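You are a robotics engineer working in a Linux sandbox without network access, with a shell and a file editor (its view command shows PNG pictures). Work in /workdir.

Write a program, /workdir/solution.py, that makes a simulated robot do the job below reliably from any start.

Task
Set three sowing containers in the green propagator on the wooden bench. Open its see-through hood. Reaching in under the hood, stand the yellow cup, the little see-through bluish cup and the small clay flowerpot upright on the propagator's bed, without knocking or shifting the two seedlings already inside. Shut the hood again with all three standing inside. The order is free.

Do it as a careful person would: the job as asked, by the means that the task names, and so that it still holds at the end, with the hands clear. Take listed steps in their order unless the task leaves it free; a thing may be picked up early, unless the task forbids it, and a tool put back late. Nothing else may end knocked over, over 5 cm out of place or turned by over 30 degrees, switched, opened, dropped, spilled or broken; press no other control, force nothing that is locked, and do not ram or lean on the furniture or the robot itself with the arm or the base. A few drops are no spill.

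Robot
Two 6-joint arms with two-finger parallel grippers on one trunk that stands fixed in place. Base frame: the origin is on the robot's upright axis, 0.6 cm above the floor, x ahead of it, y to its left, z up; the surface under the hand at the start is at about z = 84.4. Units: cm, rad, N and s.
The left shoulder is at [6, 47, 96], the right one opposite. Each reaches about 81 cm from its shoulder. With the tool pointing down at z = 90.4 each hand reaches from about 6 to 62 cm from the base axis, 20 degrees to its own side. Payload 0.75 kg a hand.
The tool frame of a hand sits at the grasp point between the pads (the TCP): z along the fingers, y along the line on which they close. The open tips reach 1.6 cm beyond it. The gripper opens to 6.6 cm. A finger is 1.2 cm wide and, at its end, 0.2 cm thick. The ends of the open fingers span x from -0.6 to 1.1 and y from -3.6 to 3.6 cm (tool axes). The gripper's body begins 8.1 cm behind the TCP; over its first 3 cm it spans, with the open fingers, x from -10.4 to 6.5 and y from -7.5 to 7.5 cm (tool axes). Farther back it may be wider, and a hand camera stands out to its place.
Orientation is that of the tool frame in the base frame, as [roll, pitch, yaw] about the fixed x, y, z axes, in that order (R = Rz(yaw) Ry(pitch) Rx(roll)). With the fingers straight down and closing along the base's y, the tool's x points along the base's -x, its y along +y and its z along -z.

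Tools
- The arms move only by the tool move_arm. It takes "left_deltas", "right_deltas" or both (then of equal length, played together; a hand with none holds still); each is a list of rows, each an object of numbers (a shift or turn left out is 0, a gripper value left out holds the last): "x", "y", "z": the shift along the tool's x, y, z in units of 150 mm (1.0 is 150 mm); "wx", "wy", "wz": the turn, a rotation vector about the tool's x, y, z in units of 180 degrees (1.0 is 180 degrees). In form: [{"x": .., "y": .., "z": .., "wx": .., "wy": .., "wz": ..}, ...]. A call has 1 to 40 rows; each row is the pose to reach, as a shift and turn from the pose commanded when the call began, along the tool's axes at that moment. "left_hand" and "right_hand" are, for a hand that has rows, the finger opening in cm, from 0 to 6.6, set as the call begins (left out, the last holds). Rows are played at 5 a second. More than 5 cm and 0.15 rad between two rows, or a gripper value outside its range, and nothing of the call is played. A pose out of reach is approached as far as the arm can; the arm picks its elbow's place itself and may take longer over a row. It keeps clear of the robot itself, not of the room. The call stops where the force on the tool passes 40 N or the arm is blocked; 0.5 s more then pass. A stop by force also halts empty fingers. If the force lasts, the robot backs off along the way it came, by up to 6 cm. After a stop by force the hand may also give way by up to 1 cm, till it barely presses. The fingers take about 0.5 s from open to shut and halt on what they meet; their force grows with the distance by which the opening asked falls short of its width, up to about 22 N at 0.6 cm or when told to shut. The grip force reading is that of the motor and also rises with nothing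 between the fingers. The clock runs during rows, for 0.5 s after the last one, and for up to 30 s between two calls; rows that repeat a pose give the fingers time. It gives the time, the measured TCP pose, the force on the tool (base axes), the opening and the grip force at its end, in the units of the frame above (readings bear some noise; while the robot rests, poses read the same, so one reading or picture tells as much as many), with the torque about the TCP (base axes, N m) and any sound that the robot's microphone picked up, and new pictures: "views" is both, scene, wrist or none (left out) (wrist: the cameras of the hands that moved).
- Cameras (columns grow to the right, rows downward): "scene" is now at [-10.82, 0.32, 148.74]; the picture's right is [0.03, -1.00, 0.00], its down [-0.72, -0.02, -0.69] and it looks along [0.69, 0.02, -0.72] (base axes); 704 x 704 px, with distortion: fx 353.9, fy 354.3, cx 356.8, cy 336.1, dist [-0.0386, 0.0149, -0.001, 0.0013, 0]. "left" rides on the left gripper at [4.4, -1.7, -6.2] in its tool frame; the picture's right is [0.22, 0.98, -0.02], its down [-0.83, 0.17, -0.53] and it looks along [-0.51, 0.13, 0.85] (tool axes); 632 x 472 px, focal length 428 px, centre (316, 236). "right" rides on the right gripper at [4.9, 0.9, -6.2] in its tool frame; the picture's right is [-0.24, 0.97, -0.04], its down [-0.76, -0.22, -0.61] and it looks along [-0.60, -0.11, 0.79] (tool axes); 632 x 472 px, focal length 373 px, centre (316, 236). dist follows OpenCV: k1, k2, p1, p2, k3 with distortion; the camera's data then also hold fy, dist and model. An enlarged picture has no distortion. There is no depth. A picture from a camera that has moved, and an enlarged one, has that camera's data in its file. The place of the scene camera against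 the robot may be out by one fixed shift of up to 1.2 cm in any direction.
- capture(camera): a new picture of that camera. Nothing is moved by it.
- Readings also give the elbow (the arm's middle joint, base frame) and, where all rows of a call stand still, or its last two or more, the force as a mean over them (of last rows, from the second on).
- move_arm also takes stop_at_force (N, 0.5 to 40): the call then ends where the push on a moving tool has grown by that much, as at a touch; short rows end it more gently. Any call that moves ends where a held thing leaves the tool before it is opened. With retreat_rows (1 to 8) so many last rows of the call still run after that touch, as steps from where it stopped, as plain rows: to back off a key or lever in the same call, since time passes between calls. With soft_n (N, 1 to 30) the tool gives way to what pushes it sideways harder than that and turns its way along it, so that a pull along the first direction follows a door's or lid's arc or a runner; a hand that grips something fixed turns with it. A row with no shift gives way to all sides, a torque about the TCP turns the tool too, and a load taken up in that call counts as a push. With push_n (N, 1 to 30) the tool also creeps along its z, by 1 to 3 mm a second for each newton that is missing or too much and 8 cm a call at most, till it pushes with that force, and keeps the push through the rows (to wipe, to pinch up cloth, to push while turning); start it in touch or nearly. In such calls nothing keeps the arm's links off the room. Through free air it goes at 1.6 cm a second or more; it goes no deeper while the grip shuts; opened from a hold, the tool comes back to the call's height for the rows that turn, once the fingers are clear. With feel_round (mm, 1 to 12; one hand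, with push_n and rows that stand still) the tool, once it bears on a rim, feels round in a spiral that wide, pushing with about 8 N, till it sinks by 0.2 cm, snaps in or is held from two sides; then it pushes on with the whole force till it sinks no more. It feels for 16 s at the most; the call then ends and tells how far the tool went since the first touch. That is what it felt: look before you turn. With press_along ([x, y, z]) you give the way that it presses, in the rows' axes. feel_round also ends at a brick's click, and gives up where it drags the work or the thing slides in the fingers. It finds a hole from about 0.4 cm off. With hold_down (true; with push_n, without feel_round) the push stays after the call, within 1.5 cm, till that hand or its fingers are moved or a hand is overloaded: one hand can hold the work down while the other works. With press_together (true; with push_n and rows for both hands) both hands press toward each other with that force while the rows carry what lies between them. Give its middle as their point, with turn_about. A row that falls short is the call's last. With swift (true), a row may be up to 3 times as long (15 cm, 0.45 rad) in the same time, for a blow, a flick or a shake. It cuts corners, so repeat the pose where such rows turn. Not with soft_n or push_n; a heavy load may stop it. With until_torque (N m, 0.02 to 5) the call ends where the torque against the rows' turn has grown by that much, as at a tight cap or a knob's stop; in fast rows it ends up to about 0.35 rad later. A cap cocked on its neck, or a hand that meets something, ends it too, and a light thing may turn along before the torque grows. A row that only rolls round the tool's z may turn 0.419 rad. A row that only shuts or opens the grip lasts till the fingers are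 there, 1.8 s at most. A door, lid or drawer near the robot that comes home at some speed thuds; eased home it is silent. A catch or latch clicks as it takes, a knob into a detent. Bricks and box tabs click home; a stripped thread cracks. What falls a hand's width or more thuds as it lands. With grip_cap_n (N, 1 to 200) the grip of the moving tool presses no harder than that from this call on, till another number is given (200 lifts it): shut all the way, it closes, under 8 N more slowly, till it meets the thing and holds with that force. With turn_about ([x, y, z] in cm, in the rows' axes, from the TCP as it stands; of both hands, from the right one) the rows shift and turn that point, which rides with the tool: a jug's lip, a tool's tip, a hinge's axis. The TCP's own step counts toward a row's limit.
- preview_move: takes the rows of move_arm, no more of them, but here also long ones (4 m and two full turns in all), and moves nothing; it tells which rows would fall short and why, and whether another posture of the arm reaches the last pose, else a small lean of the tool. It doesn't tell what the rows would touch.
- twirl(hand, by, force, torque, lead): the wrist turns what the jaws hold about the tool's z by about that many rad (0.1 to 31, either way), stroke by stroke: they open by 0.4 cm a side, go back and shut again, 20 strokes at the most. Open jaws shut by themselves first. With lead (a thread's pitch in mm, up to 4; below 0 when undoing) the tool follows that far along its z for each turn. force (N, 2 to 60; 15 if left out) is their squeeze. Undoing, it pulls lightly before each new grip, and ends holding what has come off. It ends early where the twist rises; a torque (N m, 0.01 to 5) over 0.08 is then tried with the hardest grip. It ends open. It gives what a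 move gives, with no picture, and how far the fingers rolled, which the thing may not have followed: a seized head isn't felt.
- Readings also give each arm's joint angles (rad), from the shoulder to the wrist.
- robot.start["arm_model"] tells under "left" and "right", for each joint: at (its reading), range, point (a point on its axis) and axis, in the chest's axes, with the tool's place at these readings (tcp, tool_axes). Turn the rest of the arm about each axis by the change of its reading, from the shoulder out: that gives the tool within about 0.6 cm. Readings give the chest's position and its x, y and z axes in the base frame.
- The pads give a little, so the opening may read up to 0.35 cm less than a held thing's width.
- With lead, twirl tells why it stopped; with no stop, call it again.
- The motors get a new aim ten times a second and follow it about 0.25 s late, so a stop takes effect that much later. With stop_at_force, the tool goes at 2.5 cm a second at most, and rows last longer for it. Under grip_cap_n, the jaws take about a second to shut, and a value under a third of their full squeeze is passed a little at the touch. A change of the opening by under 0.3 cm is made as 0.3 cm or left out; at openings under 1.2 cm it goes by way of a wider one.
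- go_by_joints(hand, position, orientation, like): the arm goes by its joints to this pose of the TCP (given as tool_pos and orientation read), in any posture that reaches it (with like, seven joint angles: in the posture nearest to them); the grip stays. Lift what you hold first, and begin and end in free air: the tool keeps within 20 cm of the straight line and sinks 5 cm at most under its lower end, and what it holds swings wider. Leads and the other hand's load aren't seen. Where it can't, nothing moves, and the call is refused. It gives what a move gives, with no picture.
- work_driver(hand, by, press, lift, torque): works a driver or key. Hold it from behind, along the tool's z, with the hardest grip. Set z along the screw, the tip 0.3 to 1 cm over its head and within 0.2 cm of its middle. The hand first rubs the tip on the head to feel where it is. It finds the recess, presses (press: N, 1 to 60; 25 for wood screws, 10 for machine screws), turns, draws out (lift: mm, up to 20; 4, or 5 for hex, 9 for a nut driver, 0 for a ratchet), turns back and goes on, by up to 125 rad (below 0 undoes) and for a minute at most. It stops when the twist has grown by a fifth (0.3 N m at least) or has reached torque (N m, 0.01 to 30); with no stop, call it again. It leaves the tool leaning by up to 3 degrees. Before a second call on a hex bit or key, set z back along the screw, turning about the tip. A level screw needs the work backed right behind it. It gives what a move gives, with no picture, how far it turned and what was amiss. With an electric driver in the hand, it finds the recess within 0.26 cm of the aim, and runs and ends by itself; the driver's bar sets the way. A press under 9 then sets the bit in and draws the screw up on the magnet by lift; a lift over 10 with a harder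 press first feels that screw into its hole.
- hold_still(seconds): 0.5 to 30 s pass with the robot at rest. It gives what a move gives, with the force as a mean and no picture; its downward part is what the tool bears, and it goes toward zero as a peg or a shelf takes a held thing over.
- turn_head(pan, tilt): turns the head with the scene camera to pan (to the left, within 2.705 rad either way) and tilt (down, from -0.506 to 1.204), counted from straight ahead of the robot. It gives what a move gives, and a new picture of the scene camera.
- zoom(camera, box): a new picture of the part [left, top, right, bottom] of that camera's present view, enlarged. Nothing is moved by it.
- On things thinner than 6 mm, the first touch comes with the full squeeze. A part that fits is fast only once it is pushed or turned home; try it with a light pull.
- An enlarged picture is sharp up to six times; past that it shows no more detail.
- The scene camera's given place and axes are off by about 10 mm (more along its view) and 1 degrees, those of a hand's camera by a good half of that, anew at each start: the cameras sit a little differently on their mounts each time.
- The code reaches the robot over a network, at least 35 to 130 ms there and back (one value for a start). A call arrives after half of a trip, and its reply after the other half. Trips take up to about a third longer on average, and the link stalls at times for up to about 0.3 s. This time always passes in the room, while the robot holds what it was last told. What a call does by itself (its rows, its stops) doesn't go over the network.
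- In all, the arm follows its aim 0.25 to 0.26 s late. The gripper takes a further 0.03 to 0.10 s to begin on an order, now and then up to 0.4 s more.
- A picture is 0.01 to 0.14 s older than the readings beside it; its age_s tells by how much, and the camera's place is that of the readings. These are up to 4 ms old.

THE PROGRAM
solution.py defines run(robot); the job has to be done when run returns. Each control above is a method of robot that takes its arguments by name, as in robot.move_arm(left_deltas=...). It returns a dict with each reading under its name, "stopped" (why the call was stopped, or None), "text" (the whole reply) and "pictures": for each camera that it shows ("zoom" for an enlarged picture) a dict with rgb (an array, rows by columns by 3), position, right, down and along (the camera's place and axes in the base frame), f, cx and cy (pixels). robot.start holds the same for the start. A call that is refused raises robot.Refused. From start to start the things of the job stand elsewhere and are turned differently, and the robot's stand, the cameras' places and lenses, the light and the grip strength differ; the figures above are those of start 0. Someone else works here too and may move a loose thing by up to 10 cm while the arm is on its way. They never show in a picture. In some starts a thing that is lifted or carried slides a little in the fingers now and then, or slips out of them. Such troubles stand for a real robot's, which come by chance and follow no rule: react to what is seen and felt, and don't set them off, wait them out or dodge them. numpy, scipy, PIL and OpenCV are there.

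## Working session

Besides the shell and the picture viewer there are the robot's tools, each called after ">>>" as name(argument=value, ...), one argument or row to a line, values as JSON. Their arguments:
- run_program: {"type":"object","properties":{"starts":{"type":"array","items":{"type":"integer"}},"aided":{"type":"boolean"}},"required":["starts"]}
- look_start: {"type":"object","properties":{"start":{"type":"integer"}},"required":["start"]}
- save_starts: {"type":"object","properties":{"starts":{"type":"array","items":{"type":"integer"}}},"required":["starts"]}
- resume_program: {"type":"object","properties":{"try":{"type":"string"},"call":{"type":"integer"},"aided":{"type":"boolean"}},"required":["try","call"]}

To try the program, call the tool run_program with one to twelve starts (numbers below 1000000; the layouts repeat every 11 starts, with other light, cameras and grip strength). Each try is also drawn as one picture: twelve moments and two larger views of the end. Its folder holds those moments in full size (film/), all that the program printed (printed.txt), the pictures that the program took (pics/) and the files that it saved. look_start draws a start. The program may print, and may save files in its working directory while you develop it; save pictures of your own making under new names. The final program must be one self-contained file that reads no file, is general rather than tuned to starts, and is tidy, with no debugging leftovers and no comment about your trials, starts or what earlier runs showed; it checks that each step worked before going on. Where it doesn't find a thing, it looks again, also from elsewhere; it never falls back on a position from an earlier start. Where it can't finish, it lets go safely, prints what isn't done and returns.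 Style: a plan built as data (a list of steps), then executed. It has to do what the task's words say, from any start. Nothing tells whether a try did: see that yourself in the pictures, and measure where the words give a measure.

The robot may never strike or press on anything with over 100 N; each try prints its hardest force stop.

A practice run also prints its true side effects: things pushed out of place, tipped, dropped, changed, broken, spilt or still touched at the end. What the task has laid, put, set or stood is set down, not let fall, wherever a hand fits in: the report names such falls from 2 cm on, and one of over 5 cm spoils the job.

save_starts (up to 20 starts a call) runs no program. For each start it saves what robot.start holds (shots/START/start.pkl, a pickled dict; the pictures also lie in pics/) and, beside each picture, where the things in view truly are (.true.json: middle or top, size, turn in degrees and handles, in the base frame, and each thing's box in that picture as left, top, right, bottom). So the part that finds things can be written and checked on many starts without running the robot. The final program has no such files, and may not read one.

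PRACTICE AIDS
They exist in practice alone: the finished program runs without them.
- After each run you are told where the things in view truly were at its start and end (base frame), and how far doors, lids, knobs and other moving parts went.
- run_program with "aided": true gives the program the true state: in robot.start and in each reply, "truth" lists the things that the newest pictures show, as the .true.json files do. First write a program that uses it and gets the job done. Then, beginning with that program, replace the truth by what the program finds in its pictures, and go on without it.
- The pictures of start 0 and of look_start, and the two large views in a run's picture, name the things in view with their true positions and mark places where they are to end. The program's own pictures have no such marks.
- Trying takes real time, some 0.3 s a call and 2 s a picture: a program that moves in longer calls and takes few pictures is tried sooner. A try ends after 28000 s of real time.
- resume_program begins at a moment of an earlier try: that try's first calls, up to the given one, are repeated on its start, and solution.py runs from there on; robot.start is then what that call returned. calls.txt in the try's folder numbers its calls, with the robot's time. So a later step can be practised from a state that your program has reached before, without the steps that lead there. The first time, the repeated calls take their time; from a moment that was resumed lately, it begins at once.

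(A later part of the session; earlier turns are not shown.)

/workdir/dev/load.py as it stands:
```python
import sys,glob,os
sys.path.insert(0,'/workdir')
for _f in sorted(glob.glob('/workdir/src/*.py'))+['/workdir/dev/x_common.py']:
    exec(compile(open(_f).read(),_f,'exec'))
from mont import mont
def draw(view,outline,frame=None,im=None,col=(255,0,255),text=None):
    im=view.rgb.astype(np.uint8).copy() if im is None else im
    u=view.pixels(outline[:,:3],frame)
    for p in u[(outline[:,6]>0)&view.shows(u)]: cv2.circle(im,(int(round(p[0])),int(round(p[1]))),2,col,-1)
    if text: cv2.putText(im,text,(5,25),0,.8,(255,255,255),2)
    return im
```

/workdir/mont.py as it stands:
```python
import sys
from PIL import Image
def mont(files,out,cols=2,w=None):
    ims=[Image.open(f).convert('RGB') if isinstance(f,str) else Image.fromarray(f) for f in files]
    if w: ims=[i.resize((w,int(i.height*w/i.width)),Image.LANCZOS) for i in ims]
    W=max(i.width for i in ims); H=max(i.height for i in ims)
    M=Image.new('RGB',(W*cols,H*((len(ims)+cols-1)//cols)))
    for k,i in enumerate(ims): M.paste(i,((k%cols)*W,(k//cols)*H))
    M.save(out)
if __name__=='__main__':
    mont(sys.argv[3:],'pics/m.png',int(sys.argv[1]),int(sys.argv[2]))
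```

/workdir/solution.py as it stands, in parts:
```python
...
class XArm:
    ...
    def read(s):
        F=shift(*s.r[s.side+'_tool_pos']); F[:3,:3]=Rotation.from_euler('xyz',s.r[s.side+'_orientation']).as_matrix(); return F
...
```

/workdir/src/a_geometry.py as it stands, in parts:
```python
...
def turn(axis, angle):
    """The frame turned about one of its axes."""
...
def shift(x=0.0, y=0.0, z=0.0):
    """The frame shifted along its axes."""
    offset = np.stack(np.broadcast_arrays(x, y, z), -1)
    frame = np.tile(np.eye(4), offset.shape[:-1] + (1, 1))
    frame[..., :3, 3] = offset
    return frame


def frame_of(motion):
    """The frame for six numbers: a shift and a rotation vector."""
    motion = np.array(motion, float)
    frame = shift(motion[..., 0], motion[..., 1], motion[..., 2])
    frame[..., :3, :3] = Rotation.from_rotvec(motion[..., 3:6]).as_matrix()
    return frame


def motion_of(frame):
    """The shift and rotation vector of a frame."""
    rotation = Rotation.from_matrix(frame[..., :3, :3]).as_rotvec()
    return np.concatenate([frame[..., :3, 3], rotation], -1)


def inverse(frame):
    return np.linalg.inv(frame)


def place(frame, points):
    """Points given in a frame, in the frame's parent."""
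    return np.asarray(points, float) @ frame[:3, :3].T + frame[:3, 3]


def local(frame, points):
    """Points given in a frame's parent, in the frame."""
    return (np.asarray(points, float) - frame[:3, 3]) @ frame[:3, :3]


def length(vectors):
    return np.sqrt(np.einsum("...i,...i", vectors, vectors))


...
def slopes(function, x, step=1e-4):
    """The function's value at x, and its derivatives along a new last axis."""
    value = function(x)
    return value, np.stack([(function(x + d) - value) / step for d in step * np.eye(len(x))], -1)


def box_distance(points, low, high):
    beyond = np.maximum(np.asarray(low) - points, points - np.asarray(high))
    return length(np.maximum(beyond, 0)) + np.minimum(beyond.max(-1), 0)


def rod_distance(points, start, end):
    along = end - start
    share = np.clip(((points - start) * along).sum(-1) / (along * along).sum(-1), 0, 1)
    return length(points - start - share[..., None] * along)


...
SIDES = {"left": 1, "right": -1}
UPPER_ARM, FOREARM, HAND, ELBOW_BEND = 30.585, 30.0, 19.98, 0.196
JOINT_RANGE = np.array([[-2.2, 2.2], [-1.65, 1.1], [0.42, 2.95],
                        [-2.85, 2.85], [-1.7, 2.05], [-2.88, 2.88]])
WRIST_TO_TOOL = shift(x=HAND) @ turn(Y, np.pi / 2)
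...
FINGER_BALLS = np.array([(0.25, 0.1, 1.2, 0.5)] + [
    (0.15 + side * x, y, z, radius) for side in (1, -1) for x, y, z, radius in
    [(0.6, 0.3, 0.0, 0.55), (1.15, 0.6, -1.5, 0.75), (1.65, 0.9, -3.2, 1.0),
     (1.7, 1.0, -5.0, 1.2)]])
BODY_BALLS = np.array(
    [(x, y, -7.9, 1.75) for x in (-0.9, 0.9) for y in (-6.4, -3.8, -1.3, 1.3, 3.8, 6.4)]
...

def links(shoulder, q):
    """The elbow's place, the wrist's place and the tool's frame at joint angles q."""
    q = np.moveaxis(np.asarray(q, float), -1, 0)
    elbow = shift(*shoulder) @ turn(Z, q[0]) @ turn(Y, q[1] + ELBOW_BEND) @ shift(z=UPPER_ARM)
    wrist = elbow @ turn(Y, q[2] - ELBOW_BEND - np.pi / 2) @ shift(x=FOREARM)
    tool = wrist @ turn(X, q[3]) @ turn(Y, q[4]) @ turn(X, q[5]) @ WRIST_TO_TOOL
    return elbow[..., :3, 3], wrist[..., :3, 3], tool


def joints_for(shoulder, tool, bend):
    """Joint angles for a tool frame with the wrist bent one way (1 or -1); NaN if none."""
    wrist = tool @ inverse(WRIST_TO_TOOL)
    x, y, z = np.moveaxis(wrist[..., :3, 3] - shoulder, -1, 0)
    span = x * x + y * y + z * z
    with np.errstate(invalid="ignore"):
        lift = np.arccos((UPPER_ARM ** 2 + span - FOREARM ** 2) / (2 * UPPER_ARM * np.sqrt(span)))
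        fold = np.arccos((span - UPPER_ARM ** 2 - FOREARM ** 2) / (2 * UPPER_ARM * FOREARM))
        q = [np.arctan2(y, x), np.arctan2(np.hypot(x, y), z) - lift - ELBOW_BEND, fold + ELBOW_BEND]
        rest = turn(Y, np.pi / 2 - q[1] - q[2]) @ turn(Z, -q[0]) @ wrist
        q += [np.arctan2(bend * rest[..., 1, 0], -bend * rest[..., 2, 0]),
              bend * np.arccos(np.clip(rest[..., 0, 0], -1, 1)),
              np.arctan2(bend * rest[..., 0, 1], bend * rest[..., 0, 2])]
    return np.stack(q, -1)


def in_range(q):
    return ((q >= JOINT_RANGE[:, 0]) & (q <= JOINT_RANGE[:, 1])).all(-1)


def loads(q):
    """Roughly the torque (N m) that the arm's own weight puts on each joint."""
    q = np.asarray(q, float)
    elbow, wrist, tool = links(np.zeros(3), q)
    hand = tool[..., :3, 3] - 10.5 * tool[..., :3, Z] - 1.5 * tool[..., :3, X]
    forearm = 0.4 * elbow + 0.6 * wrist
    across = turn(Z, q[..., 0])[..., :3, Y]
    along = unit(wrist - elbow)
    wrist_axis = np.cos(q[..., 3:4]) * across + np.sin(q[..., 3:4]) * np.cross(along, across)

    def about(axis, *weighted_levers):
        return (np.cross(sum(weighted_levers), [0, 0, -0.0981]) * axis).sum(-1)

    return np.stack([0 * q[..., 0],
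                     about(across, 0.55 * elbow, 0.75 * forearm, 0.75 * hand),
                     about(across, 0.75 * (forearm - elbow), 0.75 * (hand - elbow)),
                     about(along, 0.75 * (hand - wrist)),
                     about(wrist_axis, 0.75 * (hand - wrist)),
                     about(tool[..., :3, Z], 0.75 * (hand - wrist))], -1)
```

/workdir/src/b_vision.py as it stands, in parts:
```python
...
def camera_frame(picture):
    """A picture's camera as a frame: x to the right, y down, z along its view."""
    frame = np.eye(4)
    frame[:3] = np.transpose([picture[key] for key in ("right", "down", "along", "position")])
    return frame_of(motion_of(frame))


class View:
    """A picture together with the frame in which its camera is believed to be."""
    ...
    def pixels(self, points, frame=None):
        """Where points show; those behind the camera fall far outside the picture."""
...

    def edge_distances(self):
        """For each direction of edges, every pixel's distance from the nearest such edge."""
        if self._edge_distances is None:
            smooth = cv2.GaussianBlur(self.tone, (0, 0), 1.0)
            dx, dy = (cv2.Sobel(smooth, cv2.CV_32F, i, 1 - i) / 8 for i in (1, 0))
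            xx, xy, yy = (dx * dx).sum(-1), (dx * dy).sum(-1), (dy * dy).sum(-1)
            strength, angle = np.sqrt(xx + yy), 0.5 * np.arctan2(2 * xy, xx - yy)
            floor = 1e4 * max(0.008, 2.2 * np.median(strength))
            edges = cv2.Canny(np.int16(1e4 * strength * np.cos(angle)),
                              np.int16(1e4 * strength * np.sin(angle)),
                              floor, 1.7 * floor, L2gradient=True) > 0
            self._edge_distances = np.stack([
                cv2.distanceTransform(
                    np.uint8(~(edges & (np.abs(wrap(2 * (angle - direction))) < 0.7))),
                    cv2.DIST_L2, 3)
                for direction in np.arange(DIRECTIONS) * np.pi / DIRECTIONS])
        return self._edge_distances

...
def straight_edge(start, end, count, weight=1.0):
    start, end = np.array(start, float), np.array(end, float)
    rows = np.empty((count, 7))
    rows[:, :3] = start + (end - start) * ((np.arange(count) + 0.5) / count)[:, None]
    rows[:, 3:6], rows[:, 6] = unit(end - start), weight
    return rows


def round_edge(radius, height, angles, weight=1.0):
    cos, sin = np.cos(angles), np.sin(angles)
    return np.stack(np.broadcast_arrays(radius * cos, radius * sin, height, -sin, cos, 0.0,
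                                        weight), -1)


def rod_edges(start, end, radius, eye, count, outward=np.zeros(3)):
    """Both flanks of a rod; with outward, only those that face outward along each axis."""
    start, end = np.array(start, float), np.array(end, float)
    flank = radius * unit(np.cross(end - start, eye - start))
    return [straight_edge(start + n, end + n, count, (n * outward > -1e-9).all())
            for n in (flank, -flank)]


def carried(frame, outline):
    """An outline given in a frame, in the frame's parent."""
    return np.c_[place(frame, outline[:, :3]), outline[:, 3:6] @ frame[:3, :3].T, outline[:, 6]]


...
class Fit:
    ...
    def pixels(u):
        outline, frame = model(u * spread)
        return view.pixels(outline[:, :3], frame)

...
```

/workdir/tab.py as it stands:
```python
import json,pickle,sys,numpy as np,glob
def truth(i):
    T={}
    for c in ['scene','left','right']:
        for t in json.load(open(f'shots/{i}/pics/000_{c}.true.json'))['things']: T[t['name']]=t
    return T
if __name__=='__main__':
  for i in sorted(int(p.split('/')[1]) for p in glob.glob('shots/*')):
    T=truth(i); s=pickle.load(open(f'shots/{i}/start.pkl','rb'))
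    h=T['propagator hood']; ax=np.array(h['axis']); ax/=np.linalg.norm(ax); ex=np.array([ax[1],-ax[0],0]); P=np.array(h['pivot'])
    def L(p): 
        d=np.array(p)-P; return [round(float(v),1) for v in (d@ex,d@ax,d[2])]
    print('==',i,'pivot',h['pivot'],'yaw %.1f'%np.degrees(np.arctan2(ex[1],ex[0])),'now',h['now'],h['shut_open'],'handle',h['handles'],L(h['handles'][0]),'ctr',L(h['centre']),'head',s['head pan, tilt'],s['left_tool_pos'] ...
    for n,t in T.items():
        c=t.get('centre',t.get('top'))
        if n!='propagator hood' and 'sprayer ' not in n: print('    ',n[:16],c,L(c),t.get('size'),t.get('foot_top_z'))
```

```bash
cd /workdir && mkdir -p dev/old && cp src/*.py dev/x_common.py dev/old/ && python3 - <<'E'
p='src/a_geometry.py'; s=open(p).read()
s=s.replace('def links(shoulder, q):\n    """The elbow\'s place, the wrist\'s place and the tool\'s frame at joint angles q."""','def links(q):\n    """The elbow\'s and wrist\'s places and the tool\'s frame, from the shoulder, at joints q."""')
s=s.replace('elbow = shift(*shoulder) @ turn','elbow = turn').replace('def joints_for(shoulder, tool, bend)','def joints_for(tool, bend)').replace('wrist[..., :3, 3] - shoulder, -1','wrist[..., :3, 3], -1').replace('links(np.zeros(3), q)','links(q)')
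s=s.replace('''def in_range(q):
    return ((q >= JOINT_RANGE[:, 0]) & (q <= JOINT_RANGE[:, 1])).all(-1)
''','''def in_range(q, spare=0.0):
    return ((q >= JOINT_RANGE[:, 0] + spare) & (q <= JOINT_RANGE[:, 1] - spare)).all(-1)
''')
s=s.replace('''JOINT_RANGE = np.array([[-2.2, 2.2], [-1.65, 1.1], [0.42, 2.95],
                        [-2.85, 2.85], [-1.7, 2.05], [-2.88, 2.88]])''','''JOINT_RANGE = np.array([[-2.2, 2.2], [-1.65, 1.12], [0.45, 2.98],
                        [-2.93, 2.93], [-1.72, 2.05], [-2.93, 2.93]])''')
open(p,'w').write(s)
E
cat > src/c_things.py <<'E'
# --------------------------------------------------------------------------------------
# The things of the job. The world's frame is the propagator's: it lies on the bench
# under the middle of the bed, with x toward the hinge and z up.
# --------------------------------------------------------------------------------------

BED_HEIGHT, BED_HALF = 5.0, np.array([11.0, 19.0])
BASE_LOW, BASE_HIGH = np.array([-13.0, -21.0, 0.0]), np.array([13.0, 21.0, BED_HEIGHT])
BASE_ROUNDING, CONTROLS_DEPTH = 0.6, 2.8
HOOD_LOW, HOOD_HIGH = np.array([-12.5, -20.5, 5.2]), np.array([12.5, 20.5, 20.1])
HINGE, HANDLE = np.array([12.8, 0.0, 6.0]), np.array([-15.75, 0.0, 12.05])
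HANDLE_HALF, HANDLE_RADIUS, HOOD_WALL = 5.0, 0.48, 0.3
HOOD_OPEN = np.radians(48)


def box_edges(low, high):
    """The twelve edges of a box, each as its two ends."""
    corners = np.array(list(itertools.product(*zip(low, high))))
    return [(a, b) for a, b in itertools.combinations(corners, 2) if (a != b).sum() == 1]


def hood_frame(angle):
    return shift(*HINGE) @ turn(Y, angle) @ shift(*-HINGE)


def base_outline(eye):
    low, high = BASE_LOW + BASE_ROUNDING, BASE_HIGH - BASE_ROUNDING
    return np.vstack([edge for a, b in box_edges(low, high) for edge in
                      rod_edges(a, b, BASE_ROUNDING, eye, 4 + int(length(b - a) / 2),
                                a + b - low - high)])


def hood_outline(angle, eye):
    eye = local(hood_frame(angle), eye)
    edges = [straight_edge(a, b, int(length(b - a) / 2), 0.5)
             for a, b in box_edges(HOOD_LOW, HOOD_HIGH)]
    bar = np.array([0, HANDLE_HALF - 1, 0])
    edges += rod_edges(HANDLE - bar, HANDLE + bar, HANDLE_RADIUS, eye, 10)
    for y in (HANDLE_HALF, -HANDLE_HALF):
        edges += rod_edges(HANDLE + [1, y, 0], HANDLE + [2.8, y, 0], HANDLE_RADIUS, eye, 4)
    return carried(hood_frame(angle), np.vstack(edges))


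def base_distance(points):
    return box_distance(points, BASE_LOW - [CONTROLS_DEPTH, 0, 0], BASE_HIGH)


def hood_distance(points, angle):
    """The distance from the hood's walls and roof."""
    points = local(hood_frame(angle), points)
    points[..., :2] = np.abs(points[..., :2])
    return np.min([box_distance(points, np.where(axis, HOOD_HIGH - HOOD_WALL, HOOD_LOW), HOOD_HIGH)
                   for axis in np.eye(3)], 0)


def handle_distance(points, angle):
    half = np.array([0, HANDLE_HALF, 0]) + HANDLE_RADIUS
    return box_distance(local(hood_frame(angle), points), HANDLE - half,
                        np.r_[HOOD_LOW[X], HANDLE[1:]] + half)


@dataclass(frozen=True)
class Kind:
    """A kind of conical pot. Its true size is measured; its proportions are these."""
    name: str
    radius: float   # typical, at the rim
    height: float   # in rim radii
    profile: tuple  # cones, each (height, radius) below and above, as shares of the rim's
    wall: float     # its thickness in cm
    tint: tuple     # its tone less that of the bench's wood


CONTAINERS = (
    Kind("yellow cup", 3.82, 2.63, ((0, 0.785, 1, 1),), 0.32, (-0.15, 0.0, 0.73)),
    Kind("bluish cup", 3.03, 2.0, ((0, 0.807, 1, 1),), 0.3, (0.0, -0.41, -0.44)),
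    Kind("clay flowerpot", 3.8, 1.75, ((0, 0.704, 0.8, 0.925), (0.8, 0.99, 1, 1)), 0.4,
         (-0.43, 0.45, 0.15)))
SEEDLING = Kind("seedling", 3.3, 1.9, ((0, 0.72, 1, 1),), 0.2, (-0.6, -0.3, -0.35))


@dataclass(frozen=True, eq=False)
class Pot:
    """A container or a seedling's pot; its frame lies in the middle of its foot."""
    kind: Kind
    frame: np.ndarray
    radius: float
    height: float

    @property
    def foot(self):
        return self.frame[:3, 3]

    @property
    def middle(self):
        return place(self.frame, [0, 0, self.height / 2])

    @property
    def foot_radius(self):
        return self.radius * self.kind.profile[0][1]

    @property
    def tilt(self):
        return np.arccos(np.clip(self.frame[Z, Z], -1, 1))

    def at(self, frame):
        return replace(self, frame=frame)

    def radius_at(self, z):
        return np.interp(z, [0, self.height], [self.foot_radius, self.radius])

    def distance(self, points):
        points = local(self.frame, points)
        z = points[..., Z]
        out = length(points[..., :2]) - self.radius_at(z)
        up = np.maximum(z - self.height, -z)
        return np.hypot(np.maximum(out, 0), np.maximum(up, 0)) + np.minimum(np.maximum(out, up), 0)

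    def rings(self, shares=(0, 0.5, 1), count=10, grow=0.0):
        """Points round its wall, in its own frame."""
        angles = np.arange(count) * 2 * np.pi / count
        return np.vstack([round_edge(self.radius_at(z) + grow, z, angles)[:, :3]
                          for z in np.multiply(shares, self.height)])

    def outline(self, eye):
        eye = local(self.frame, eye)
        facing, far = np.arctan2(eye[Y], eye[X]), length(eye[:2])
        cones = np.multiply(self.kind.profile, [self.height, self.radius] * 2)
        edges = []
        for z0, r0, z1, r1 in cones:
            half = np.arccos(np.clip((r0 + (r1 - r0) * (eye[Z] - z0) / (z1 - z0)) / far, -1, 0.98))
            angles = facing + half * np.linspace(-1, 1, 20)
            low, high = round_edge(r0, z0, angles, half > 0.3), round_edge(r1, z1, angles)
            edges += [low] + [straight_edge(low[i, :3], high[i, :3], 2 + round(13 * share),
                                            half > 0.3)
                              for i in (0, -1) for share in [(z1 - z0) / self.height]]
        around = np.linspace(-np.pi, np.pi, 48, endpoint=False)
        from_above = eye[Z] > self.height
        edges.append(round_edge(self.radius, self.height, facing + around,
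                                from_above | (np.abs(around) < half)))
        edges.append(round_edge(self.radius - self.kind.wall, self.height, facing + around[::2],
                                0.6 * from_above))
        return carried(self.frame, np.vstack(edges))


class Clutter:
    """Whatever else stands on the bench, as heights on a grid."""
    CORNER, CELL, SHAPE = np.array([-40.0, -160.0]), 1.0, (120, 220)

    def __init__(self, heights=None, bare=None):
        self.heights = np.zeros(self.SHAPE) if heights is None else heights
        self.bare = np.zeros(self.SHAPE, bool) if bare is None else bare
        filled = self.heights[..., None] > 1 + self.CELL * np.arange(50)
        filled[0, 0, 0] = True
        self.distances = self.CELL * ndimage.distance_transform_edt(~filled)
        self.rooms = self.CELL * ndimage.distance_transform_edt(self.bare)

    @classmethod
    def cells(cls, points):
        index = np.rint((points[..., :2] - cls.CORNER) / cls.CELL).astype(int)
        return tuple(np.moveaxis(np.clip(index, 0, np.subtract(cls.SHAPE, 1)), -1, 0))

    def distance(self, points):
        level = np.clip(np.rint(points[..., Z] / self.CELL) - 1, 0, 49).astype(int)
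        return self.distances[self.cells(points) + (level,)]

    def room(self, points):
        """How far the bench was seen to be bare round these points."""
        return self.rooms[self.cells(points)]


@dataclass(frozen=True)
class Scene:
    """What the arms have to keep clear of."""
    hood_angle: float = 0.0
    containers: dict = field(default_factory=dict)
    seedlings: tuple = ()
    clutter: Clutter = None

    def with_pot(self, pot):
        return replace(self, containers={**self.containers, pot.kind: pot})

    def without(self, *kinds):
        return replace(self, containers={kind: pot for kind, pot in self.containers.items()
                                         if kind not in kinds})

    def support_distance(self, points):
        return np.minimum(points[..., Z], base_distance(points))

    def thing_distance(self, points):
        """The distance from all but bench and base, less an allowance for delicate things."""
        distances = [hood_distance(points, self.hood_angle),
                     handle_distance(points, self.hood_angle)]
        distances += [pot.distance(points) for pot in self.containers.values()]
        for pot in self.seedlings:
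            leaves = place(pot.frame, [0, 0, pot.height + 1.5])
            distances += [pot.distance(points) - 0.5, length(points - leaves) - 2.5]
        if self.clutter:
            distances.append(self.clutter.distance(points) - 1.5)
        return np.min(distances, 0)


E
cat > src/d_arm.py <<'E'
# --------------------------------------------------------------------------------------
# An arm: where its hand truly is, what it would touch, and how it is moved
# --------------------------------------------------------------------------------------

WIDE_OPEN = 6.6
STRAIGHT_WRIST = 0.17
ROW_KEYS, ROW_UNITS = ("x", "y", "z", "wx", "wy", "wz"), np.repeat([15.0, np.pi], 3)

# How far off may be: the shoulder's frame, the joints' zeros and the hand camera's frame.
ERROR_SPREAD = np.array([1.8, 1.8, 1.5, 0.008, 0.008, 0.02]
                        + [0.004, 0.008, 0.008, 0.035, 0.035, 0.035]
                        + [0.3, 0.3, 0.5, 0.012, 0.012, 0.012])

# By how many degrees a joint stays off its command: at rest, and against its motion,
# each as a constant and as a part for each N m of load.
SAG = np.array([[0, 0.2, -0.1, 0, 0, 0], [0, 0.165, 0.15, 0.5, 0.35, 0.7]])
FRICTION = np.array([[0.18, 0.34, 0.26, 0.22, 0.22, 0.18], [0, 0.095, 0.055, 0, 0, 0]])


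class Trouble(Exception):
    """A step didn't work out."""


class Arm:
    def __init__(self, robot, side):
        self.robot, self.side, self.reading = robot, side, robot.start
        self.signs = np.array([-SIDES[side], 1, 1, -SIDES[side], 1, -SIDES[side]])
        self.shoulder = shift(*np.add(robot.start["chest position"],
                                      robot.start["arm_model"][side]["point"][1]))
        self.command = self.shoulder @ links(self.q)[2]
        self.bracket = inverse(self.command) @ camera_frame(robot.start["pictures"][side])
        self.stand = np.eye(4)  # the robot's base frame in the world
        self.errors, self.doubt = np.zeros(18), np.diag(ERROR_SPREAD ** 2)
        self.sightings = []
        self.directions, self.trim = np.zeros(6, int), np.zeros((3, 6))
        self.opening = WIDE_OPEN
        self.load = None        # the pot that it holds, in the tool's frame
        self.other = None

    @property
    def q(self):
        return np.delete(self.reading[f"{self.side}_joint angles"], 2) * self.signs

    @property
    def width(self):
        return self.reading[f"{self.side}_width"]

    @property
    def bend(self):
        return 1 if self.q[4] + self.errors[10] > 0 else -1

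    def root(self, errors):
        return self.stand @ self.shoulder @ frame_of(errors[:6])

    def tool(self, q=None, errors=None):
        """The tool's true frame in the world at joint readings q."""
        q, errors = self.q if q is None else q, self.errors if errors is None else errors
        return self.root(errors) @ links(q + errors[6:12])[2]

    def camera(self, q=None, errors=None):
        errors = self.errors if errors is None else errors
        return self.tool(q, errors) @ self.bracket @ frame_of(errors[12:])

    def joints(self, tool, bend):
        """The joint readings at which the tool truly has this frame in the world."""
        return joints_for(inverse(self.root(self.errors)) @ tool, bend) - self.errors[6:12]

    def calibrate(self):
        """Estimates the errors from sightings: joints, camera frame and its information."""
        prior = np.diag(ERROR_SPREAD ** -2)
        for _ in range(6):
            normal, pull = prior.copy(), -prior @ self.errors
            for q, frame, information in self.sightings:
                miss, slope = slopes(lambda e: motion_of(inverse(frame) @ self.camera(q, e)),
                                     self.errors, 1e-6)
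                weighted = slope.T @ information / np.sqrt(1 + miss @ information @ miss / 12)
                normal, pull = normal + weighted @ slope, pull - weighted @ miss
            self.doubt = inverse(normal)
            self.errors = self.errors + self.doubt @ pull

    def balls(self, q, opening):
        """Centres and radii of balls that cover the hand, and then the rest of the arm."""
        finger = FINGER_BALLS + [0, opening / 2, 0, 0]
        lens = np.r_[place(self.bracket, [0, 0, -1.2]), 1.6]
        hand = np.vstack([finger, finger * [1, -1, 1, 1], lens, BODY_BALLS])
        elbow, wrist, tool = links(q + self.errors[6:12])
        shares = np.linspace(0, 1, 8)[:, None]
        centres = np.concatenate([hand[:, :3] @ tool[:, :3, :3].mT + tool[:, None, :3, 3],
                                  wrist[:, None] + (elbow - wrist)[:, None] * shares,
                                  elbow[:, None] * shares[:-1:2]], 1)
        return place(self.root(self.errors), centres), np.r_[hand[:, 3], [4.0] * 12]

    def clearance(self, q, scene, opening=None, load=None, resting=False):
        """For a stack of joint readings, how far arm and load stay from everything.

        A resting load may touch the bench or the bed.
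        """
        result = np.full(len(q), -9.0)
        usable = in_range(q)
        if not usable.any():
            return result
        q = q[usable]
        centres, radii = self.balls(q, self.opening if opening is None else opening)
        gaps = np.minimum(scene.thing_distance(centres), scene.support_distance(centres))
        other = self.other.balls(self.other.q[None], 0)[0][0]
        for start, end, radius in ((0, -12, 11), (-12, -5, 6), (-5, -4, 6)):
            gaps = np.minimum(gaps, rod_distance(centres, other[start], other[end]) - radius)
        gaps = (gaps - radii).min(1)

        hand, (wrist, elbow, shoulder) = centres[:, :-15], (centres[:, [i]] for i in (-12, -5, -4))
        own = np.min([rod_distance(hand, shoulder - [0, 0, 12], shoulder) - 8,
                      rod_distance(hand, shoulder, elbow) - 4,
                      rod_distance(hand, elbow, wrist) - 4.5,
                      local(self.stand, hand)[..., X] + 8], 0) - radii[:-15]
        cramped = (own.min(1) < 0) | (length((wrist - shoulder)[:, 0, :2]) < 6)

        if load:
            frames = self.tool(q) @ load.frame
            wall = load.rings() @ frames[:, :3, :3].mT + frames[:, None, :3, 3]
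            gaps = np.minimum(gaps, scene.thing_distance(wall).min(1))
            if not resting:
                gaps = np.minimum(gaps, 2 * scene.support_distance(wall).min(1))
        result[usable] = np.where(cramped, -9.0, gaps)
        return result

    def take_reading(self, reply, command):
        self.reading = self.other.reading = reply
        self.command = self.shoulder @ links(self.q)[2] if reply["stopped"] else command

    def play(self, commands, **options):
        """Sends tool frames, in the robot's frame, as rows; tells whether all were played."""
        for part in np.array_split(commands, -(-len(commands) // 40)):
            rows = [dict(zip(ROW_KEYS, map(float, motion / ROW_UNITS)))
                    for motion in motion_of(inverse(self.command) @ part)]
            reply = self.robot.move_arm(**{f"{self.side}_deltas": rows,
                                           f"{self.side}_hand": self.opening}, **options)
            self.take_reading(reply, part[-1])
            if reply["stopped"]:
                return False
        return True

    def follow(self, path, speed=15.0, free=True, **options):
        """Goes along joint readings at about this many cm a second, leading for sag and
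        friction. What is left over after a move through free air trims the next one."""
        path = np.vstack([self.q, path])
        steps = motion_of(inverse(links(path[:-1])[2]) @ links(path[1:])[2])
        rows = np.max([length(steps[:, :3]), 35 * length(steps[:, 3:]),
                       25 * np.abs(np.diff(path, axis=0)).max(1)], 0) / (0.2 * speed)
        rows = np.r_[0, np.cumsum(rows + 1e-6)]
        count = int(rows[-1]) + 2
        pace = np.minimum(np.minimum(np.arange(count), np.arange(count)[::-1]) / 2 + 0.4, 1)
        times = np.r_[0, np.cumsum(pace)] * rows[-1] / pace.sum()
        path = np.stack([np.interp(times, rows, joint) for joint in path.T], -1)

        leads = []
        for move, load in zip(np.diff(path, axis=0), loads(path[1:])):
            self.directions = np.where(np.abs(move) > 3e-4, np.sign(move), self.directions)
            self.directions = self.directions.astype(int)
            lag = SAG[0] + SAG[1] * load - self.directions * (FRICTION[0] + FRICTION[1] * abs(load))
            leads.append(self.trim[self.directions, range(6)] - np.radians(lag))
        aims = self.shoulder @ links(path[1:] + leads)[2]
        commands = []
        for before, after in zip([self.command, *aims], aims):
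            motion = motion_of(inverse(before) @ after)
            parts = int(max(length(motion[:3]) / 4.8, length(motion[3:]) / 0.14)) + 1
            commands += [before @ frame_of(motion * (k + 1) / parts) for k in range(parts)]
        played = self.play(np.array(commands + commands[-1:]), **options)
        if played and free:
            left_over = np.clip(path[-1] - self.q, -0.008, 0.008)
            self.trim[self.directions, range(6)] += 0.6 * left_over
            self.trim = np.clip(self.trim, -0.02, 0.02)
        elif free:
            raise Trouble(f"the {self.side} arm was stopped: {self.reading['stopped']}")
        return played

    def jump(self, q):
        """Goes a short way by the joints, which also fixes where the command lies."""
        tool = self.shoulder @ links(q)[2]
        reply = self.robot.go_by_joints(
            hand=self.side, position=tool[:3, 3].tolist(),
            orientation=Rotation.from_matrix(tool[:3, :3]).as_euler("xyz").tolist(),
            like=np.insert(q * self.signs, 2, 0).tolist())
        self.take_reading(reply, tool)
        if reply["stopped"]:
            raise Trouble(f"the {self.side} arm was stopped: {reply['stopped']}")

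    def travel(self, path, speed=18.0):
        """Follows a path, but passes by the joints where the wrist is straight."""
        straight = np.abs(path[:, 4]) < STRAIGHT_WRIST
        for part in np.split(np.arange(len(path)), np.flatnonzero(np.diff(straight)) + 1):
            if not straight[part[0]]:
                self.follow(path[part], speed)
                continue
            for stretch in np.array_split(part, len(part) // 25 + 1):
                self.jump(path[min(stretch[-1] + 1, len(path) - 1)])

    def settle(self, q, tolerance=0.15):
        """Closes the last millimetres to joint readings q."""
        for _ in range(4):
            if length((self.tool(q) - self.tool())[:3, 3]) < tolerance:
                break
            self.follow(q[None], 5.0)

    def line(self, start, end, bend):
        """Joint readings along a straight line between two tool frames."""
        motion = motion_of(inverse(start) @ end)
        count = 2 + int(max(length(motion[:3]) / 0.7, length(motion[3:]) / 0.03))
        return self.joints(start @ frame_of(np.linspace(0, 1, count)[:, None] * motion), bend)

    def slide(self, tool, speed=5.0, **options):
        """Moves the tool straight to a frame in the world."""
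        path = self.line(self.tool(), tool, self.bend)
        if not np.isfinite(path).all() or np.abs(np.diff(path, axis=0)).max() > 0.5:
            raise Trouble(f"the {self.side} arm can't go straight on")
        return self.follow(path[1:], speed, **options)

    def grip(self, opening, rows=5, **options):
        self.opening = opening
        return self.play(np.array([self.command] * rows), **options)

    def view(self):
        """A new picture of the hand's camera, with the fingers left out."""
        view = View(self.robot.capture(camera=self.side)["pictures"][self.side], self.camera())
        self.hide_fingers(view)
        return view

    def hide_fingers(self, view):
        for side in (1, -1):
            corners = (FINGER_HULL + [0, self.width / 2, 0]) * [1, side, 1]
            view.hide_hull(place(self.tool(), corners), 12)


E
python3 - <<'E'
p='/workdir/src/a_geometry.py'; s=open(p).read()
s=s.replace('''BODY_BALLS = np.array(''','''FINGER_HULL = np.array([(x, y, z) for xs, ys, z in [((-0.3, 0.8), (0, 0.2), 1.6),
                                                    ((-2.6, 2.2), (0.4, 2.3), -4.4),
                                                    ((1.5, 2.9), (0.4, 2.3), -4.6)]
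                        for x in xs for y in ys])
BODY_BALLS = np.array(''')
open(p,'w').write(s)
p='/workdir/src/b_vision.py'; s=open(p).read()
s=s.replace('''    def edge_distances(self):''','''    def hide_hull(self, points, border):
        """Leaves out of all fits what a convex body covers, and a border of some pixels."""
        if local(self.frame, points)[:, Z].min() > 0.2:
            hull = cv2.convexHull(np.int32(np.clip(self.pixels(points), -9000, 9000)))
            cv2.fillConvexPoly(self.hidden, hull, 1)
            cv2.polylines(self.hidden, [hull], True, 1, 2 * border + 1)

    def edge_distances(self):''')
open(p,'w').write(s)
E
cat > dev/x_common.py <<'E'
import pickle, time
np.set_printoptions(suppress=True,linewidth=200,precision=2)
def truth_frame(h):
    d=np.array(h['pivot'])-h['handles'][0]; return shift(*h['pivot'])@turn(Z,np.arctan2(d[1],d[0]))@shift(-12.8,0,-6)
TNAME={'yellow cup':'yellow drinking cup','bluish cup':'dosing cup','clay flowerpot':'small clay flowerpot'}
def truth_pot(t,kind,F):
    c=local(F,t['centre']); return Pot(kind,shift(c[0],c[1],c[2]-t['size'][2]/2),t['size'][0]/2,t['size'][2])
def truth_scene(T):
    F=truth_frame(T['propagator hood'])
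    H=np.zeros(Clutter.SHAPE); g=np.stack(np.meshgrid(*[np.arange(n) for n in Clutter.SHAPE],indexing='ij'),-1)+Clutter.CORNER
    H[(g[...,0]>30)&(g[...,1]<-37)]=25; H[(g[...,0]>28)&(g[...,1]>-19)]=20
    s=local(F,T['pressure sprayer']['centre']) if 'pressure sprayer' in T else np.array([17,-81,0])
    H[length(g-s[:2])<11]=30
    return Scene(np.radians(T['propagator hood']['now']),{k:truth_pot(T[TNAME[k.name]],k,F) for k in CONTAINERS},tuple(truth_pot(T[n+' seedling'],SEEDLING,F) for n in ('basil','mint')),Clutter(H,(H==0)&(g[...,0]>-21)&(g[...,1]<-21))),inverse(F)
E
cat > dev/f6.py <<'E'
from load import *
from tab import truth
ims=[]
for s in (6,8,9):
    D=pickle.load(open(f'dev/cal{s}.pkl','rb')); R=pickle.load(open(f'runs/005_start{s}/out.pkl','rb'))
    class Rb: start=pickle.load(open(f'shots/{s}/start.pkl','rb'))
    a=Arm(Rb,'left'); N=np.diag([.08**2]*3+[.002**2]*3)
    S=[(o['q'],o['true'],np.linalg.solve(np.eye(6)+o['fit'][2]/4@N,o['fit'][2]/4)) for o in D['obs']]
    a.sightings=S; a.calibrate(); full=a.errors.copy(); print(s,full*np.where(ERROR_SPREAD<.1,57.3,1))
    Q=np.array([o['q'] for o in D['obs']]); T0=a.tool(Q)
    rng=np.random.default_rng(0)
    for n in (2,3,4,6,8):
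        e=[]
        for k in range(6):
            a.errors=0*full; a.sightings=[S[i] for i in rng.choice(40,n,False)]; a.calibrate(); e.append(np.sqrt((length((a.tool(Q)-T0)[:,:3,3])**2).mean()))
        print(n,np.array(e))
    a.errors=full
    o=R['obs'][2]; v=View(o['pic'],a.camera(o['q'])); im=(255*(v.rgb/255)**.6).astype(np.uint8).copy()
    for side in (1,-1):
        for e,col in ((full,(255,0,255)),(0*full,(0,255,255))):
            for p in v.pixels((FINGER_HULL+[0,3.3,0])*[1,side,1],a.bracket@frame_of(e[12:])): cv2.circle(im,(int(p[0]),int(p[1])),2,col,-1)
    ims.append(im)
    pickle.dump((im,a.bracket@frame_of(full[12:]),v.focal),open(f'dev/fing{s}.pkl','wb'))
mont(ims,'pics/m.png',3)
E
python3 dev/f6.py
```

```text
6 [-0.49  0.23  0.06 -0.04  0.59  0.14  0.01 -0.49 -0.09 -0.86 -0.86 -2.1   0.31 -0.14 -0.99  0.01  0.09 -0.4 ]
2 [0.52 1.04 0.8  0.73 0.82 0.69]
3 [0.3  0.38 0.44 0.67 1.19 0.64]
4 [0.28 0.34 0.27 0.31 0.53 0.2 ]
6 [0.1  0.21 0.09 0.27 0.15 0.2 ]
8 [0.11 0.19 0.35 0.12 0.1  0.24]
8 [ 0.22  0.42  0.04 -0.26  0.16  0.61  0.02  0.08 -0.37 -2.63  1.36 -2.97  0.2  -0.12 -0.09 -0.51 -0.43 -0.91]
2 [0.2  0.53 0.51 0.35 0.24 0.29]
3 [0.57 0.35 0.2  0.58 0.45 0.49]
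4 [0.08 0.15 0.31 0.11 0.19 0.36]
6 [0.27 0.12 0.38 0.1  0.2  0.13]
8 [0.08 0.26 0.2  0.07 0.08 0.05]
9 [ 0.98 -0.12  0.05  0.12 -0.26 -0.27 -0.01  0.27  0.03  1.14  3.15  0.22  0.09 -0.23 -0.21 -0.02  0.28  0.17]
2 [0.54 0.25 0.59 0.26 0.18 1.23]
3 [0.32 0.17 1.08 0.36 0.25 0.25]
4 [0.27 0.23 0.36 0.13 0.43 0.12]
6 [0.24 0.18 0.44 0.13 0.2  0.23]
8 [0.06 0.14 0.08 0.08 0.19 0.34]
```

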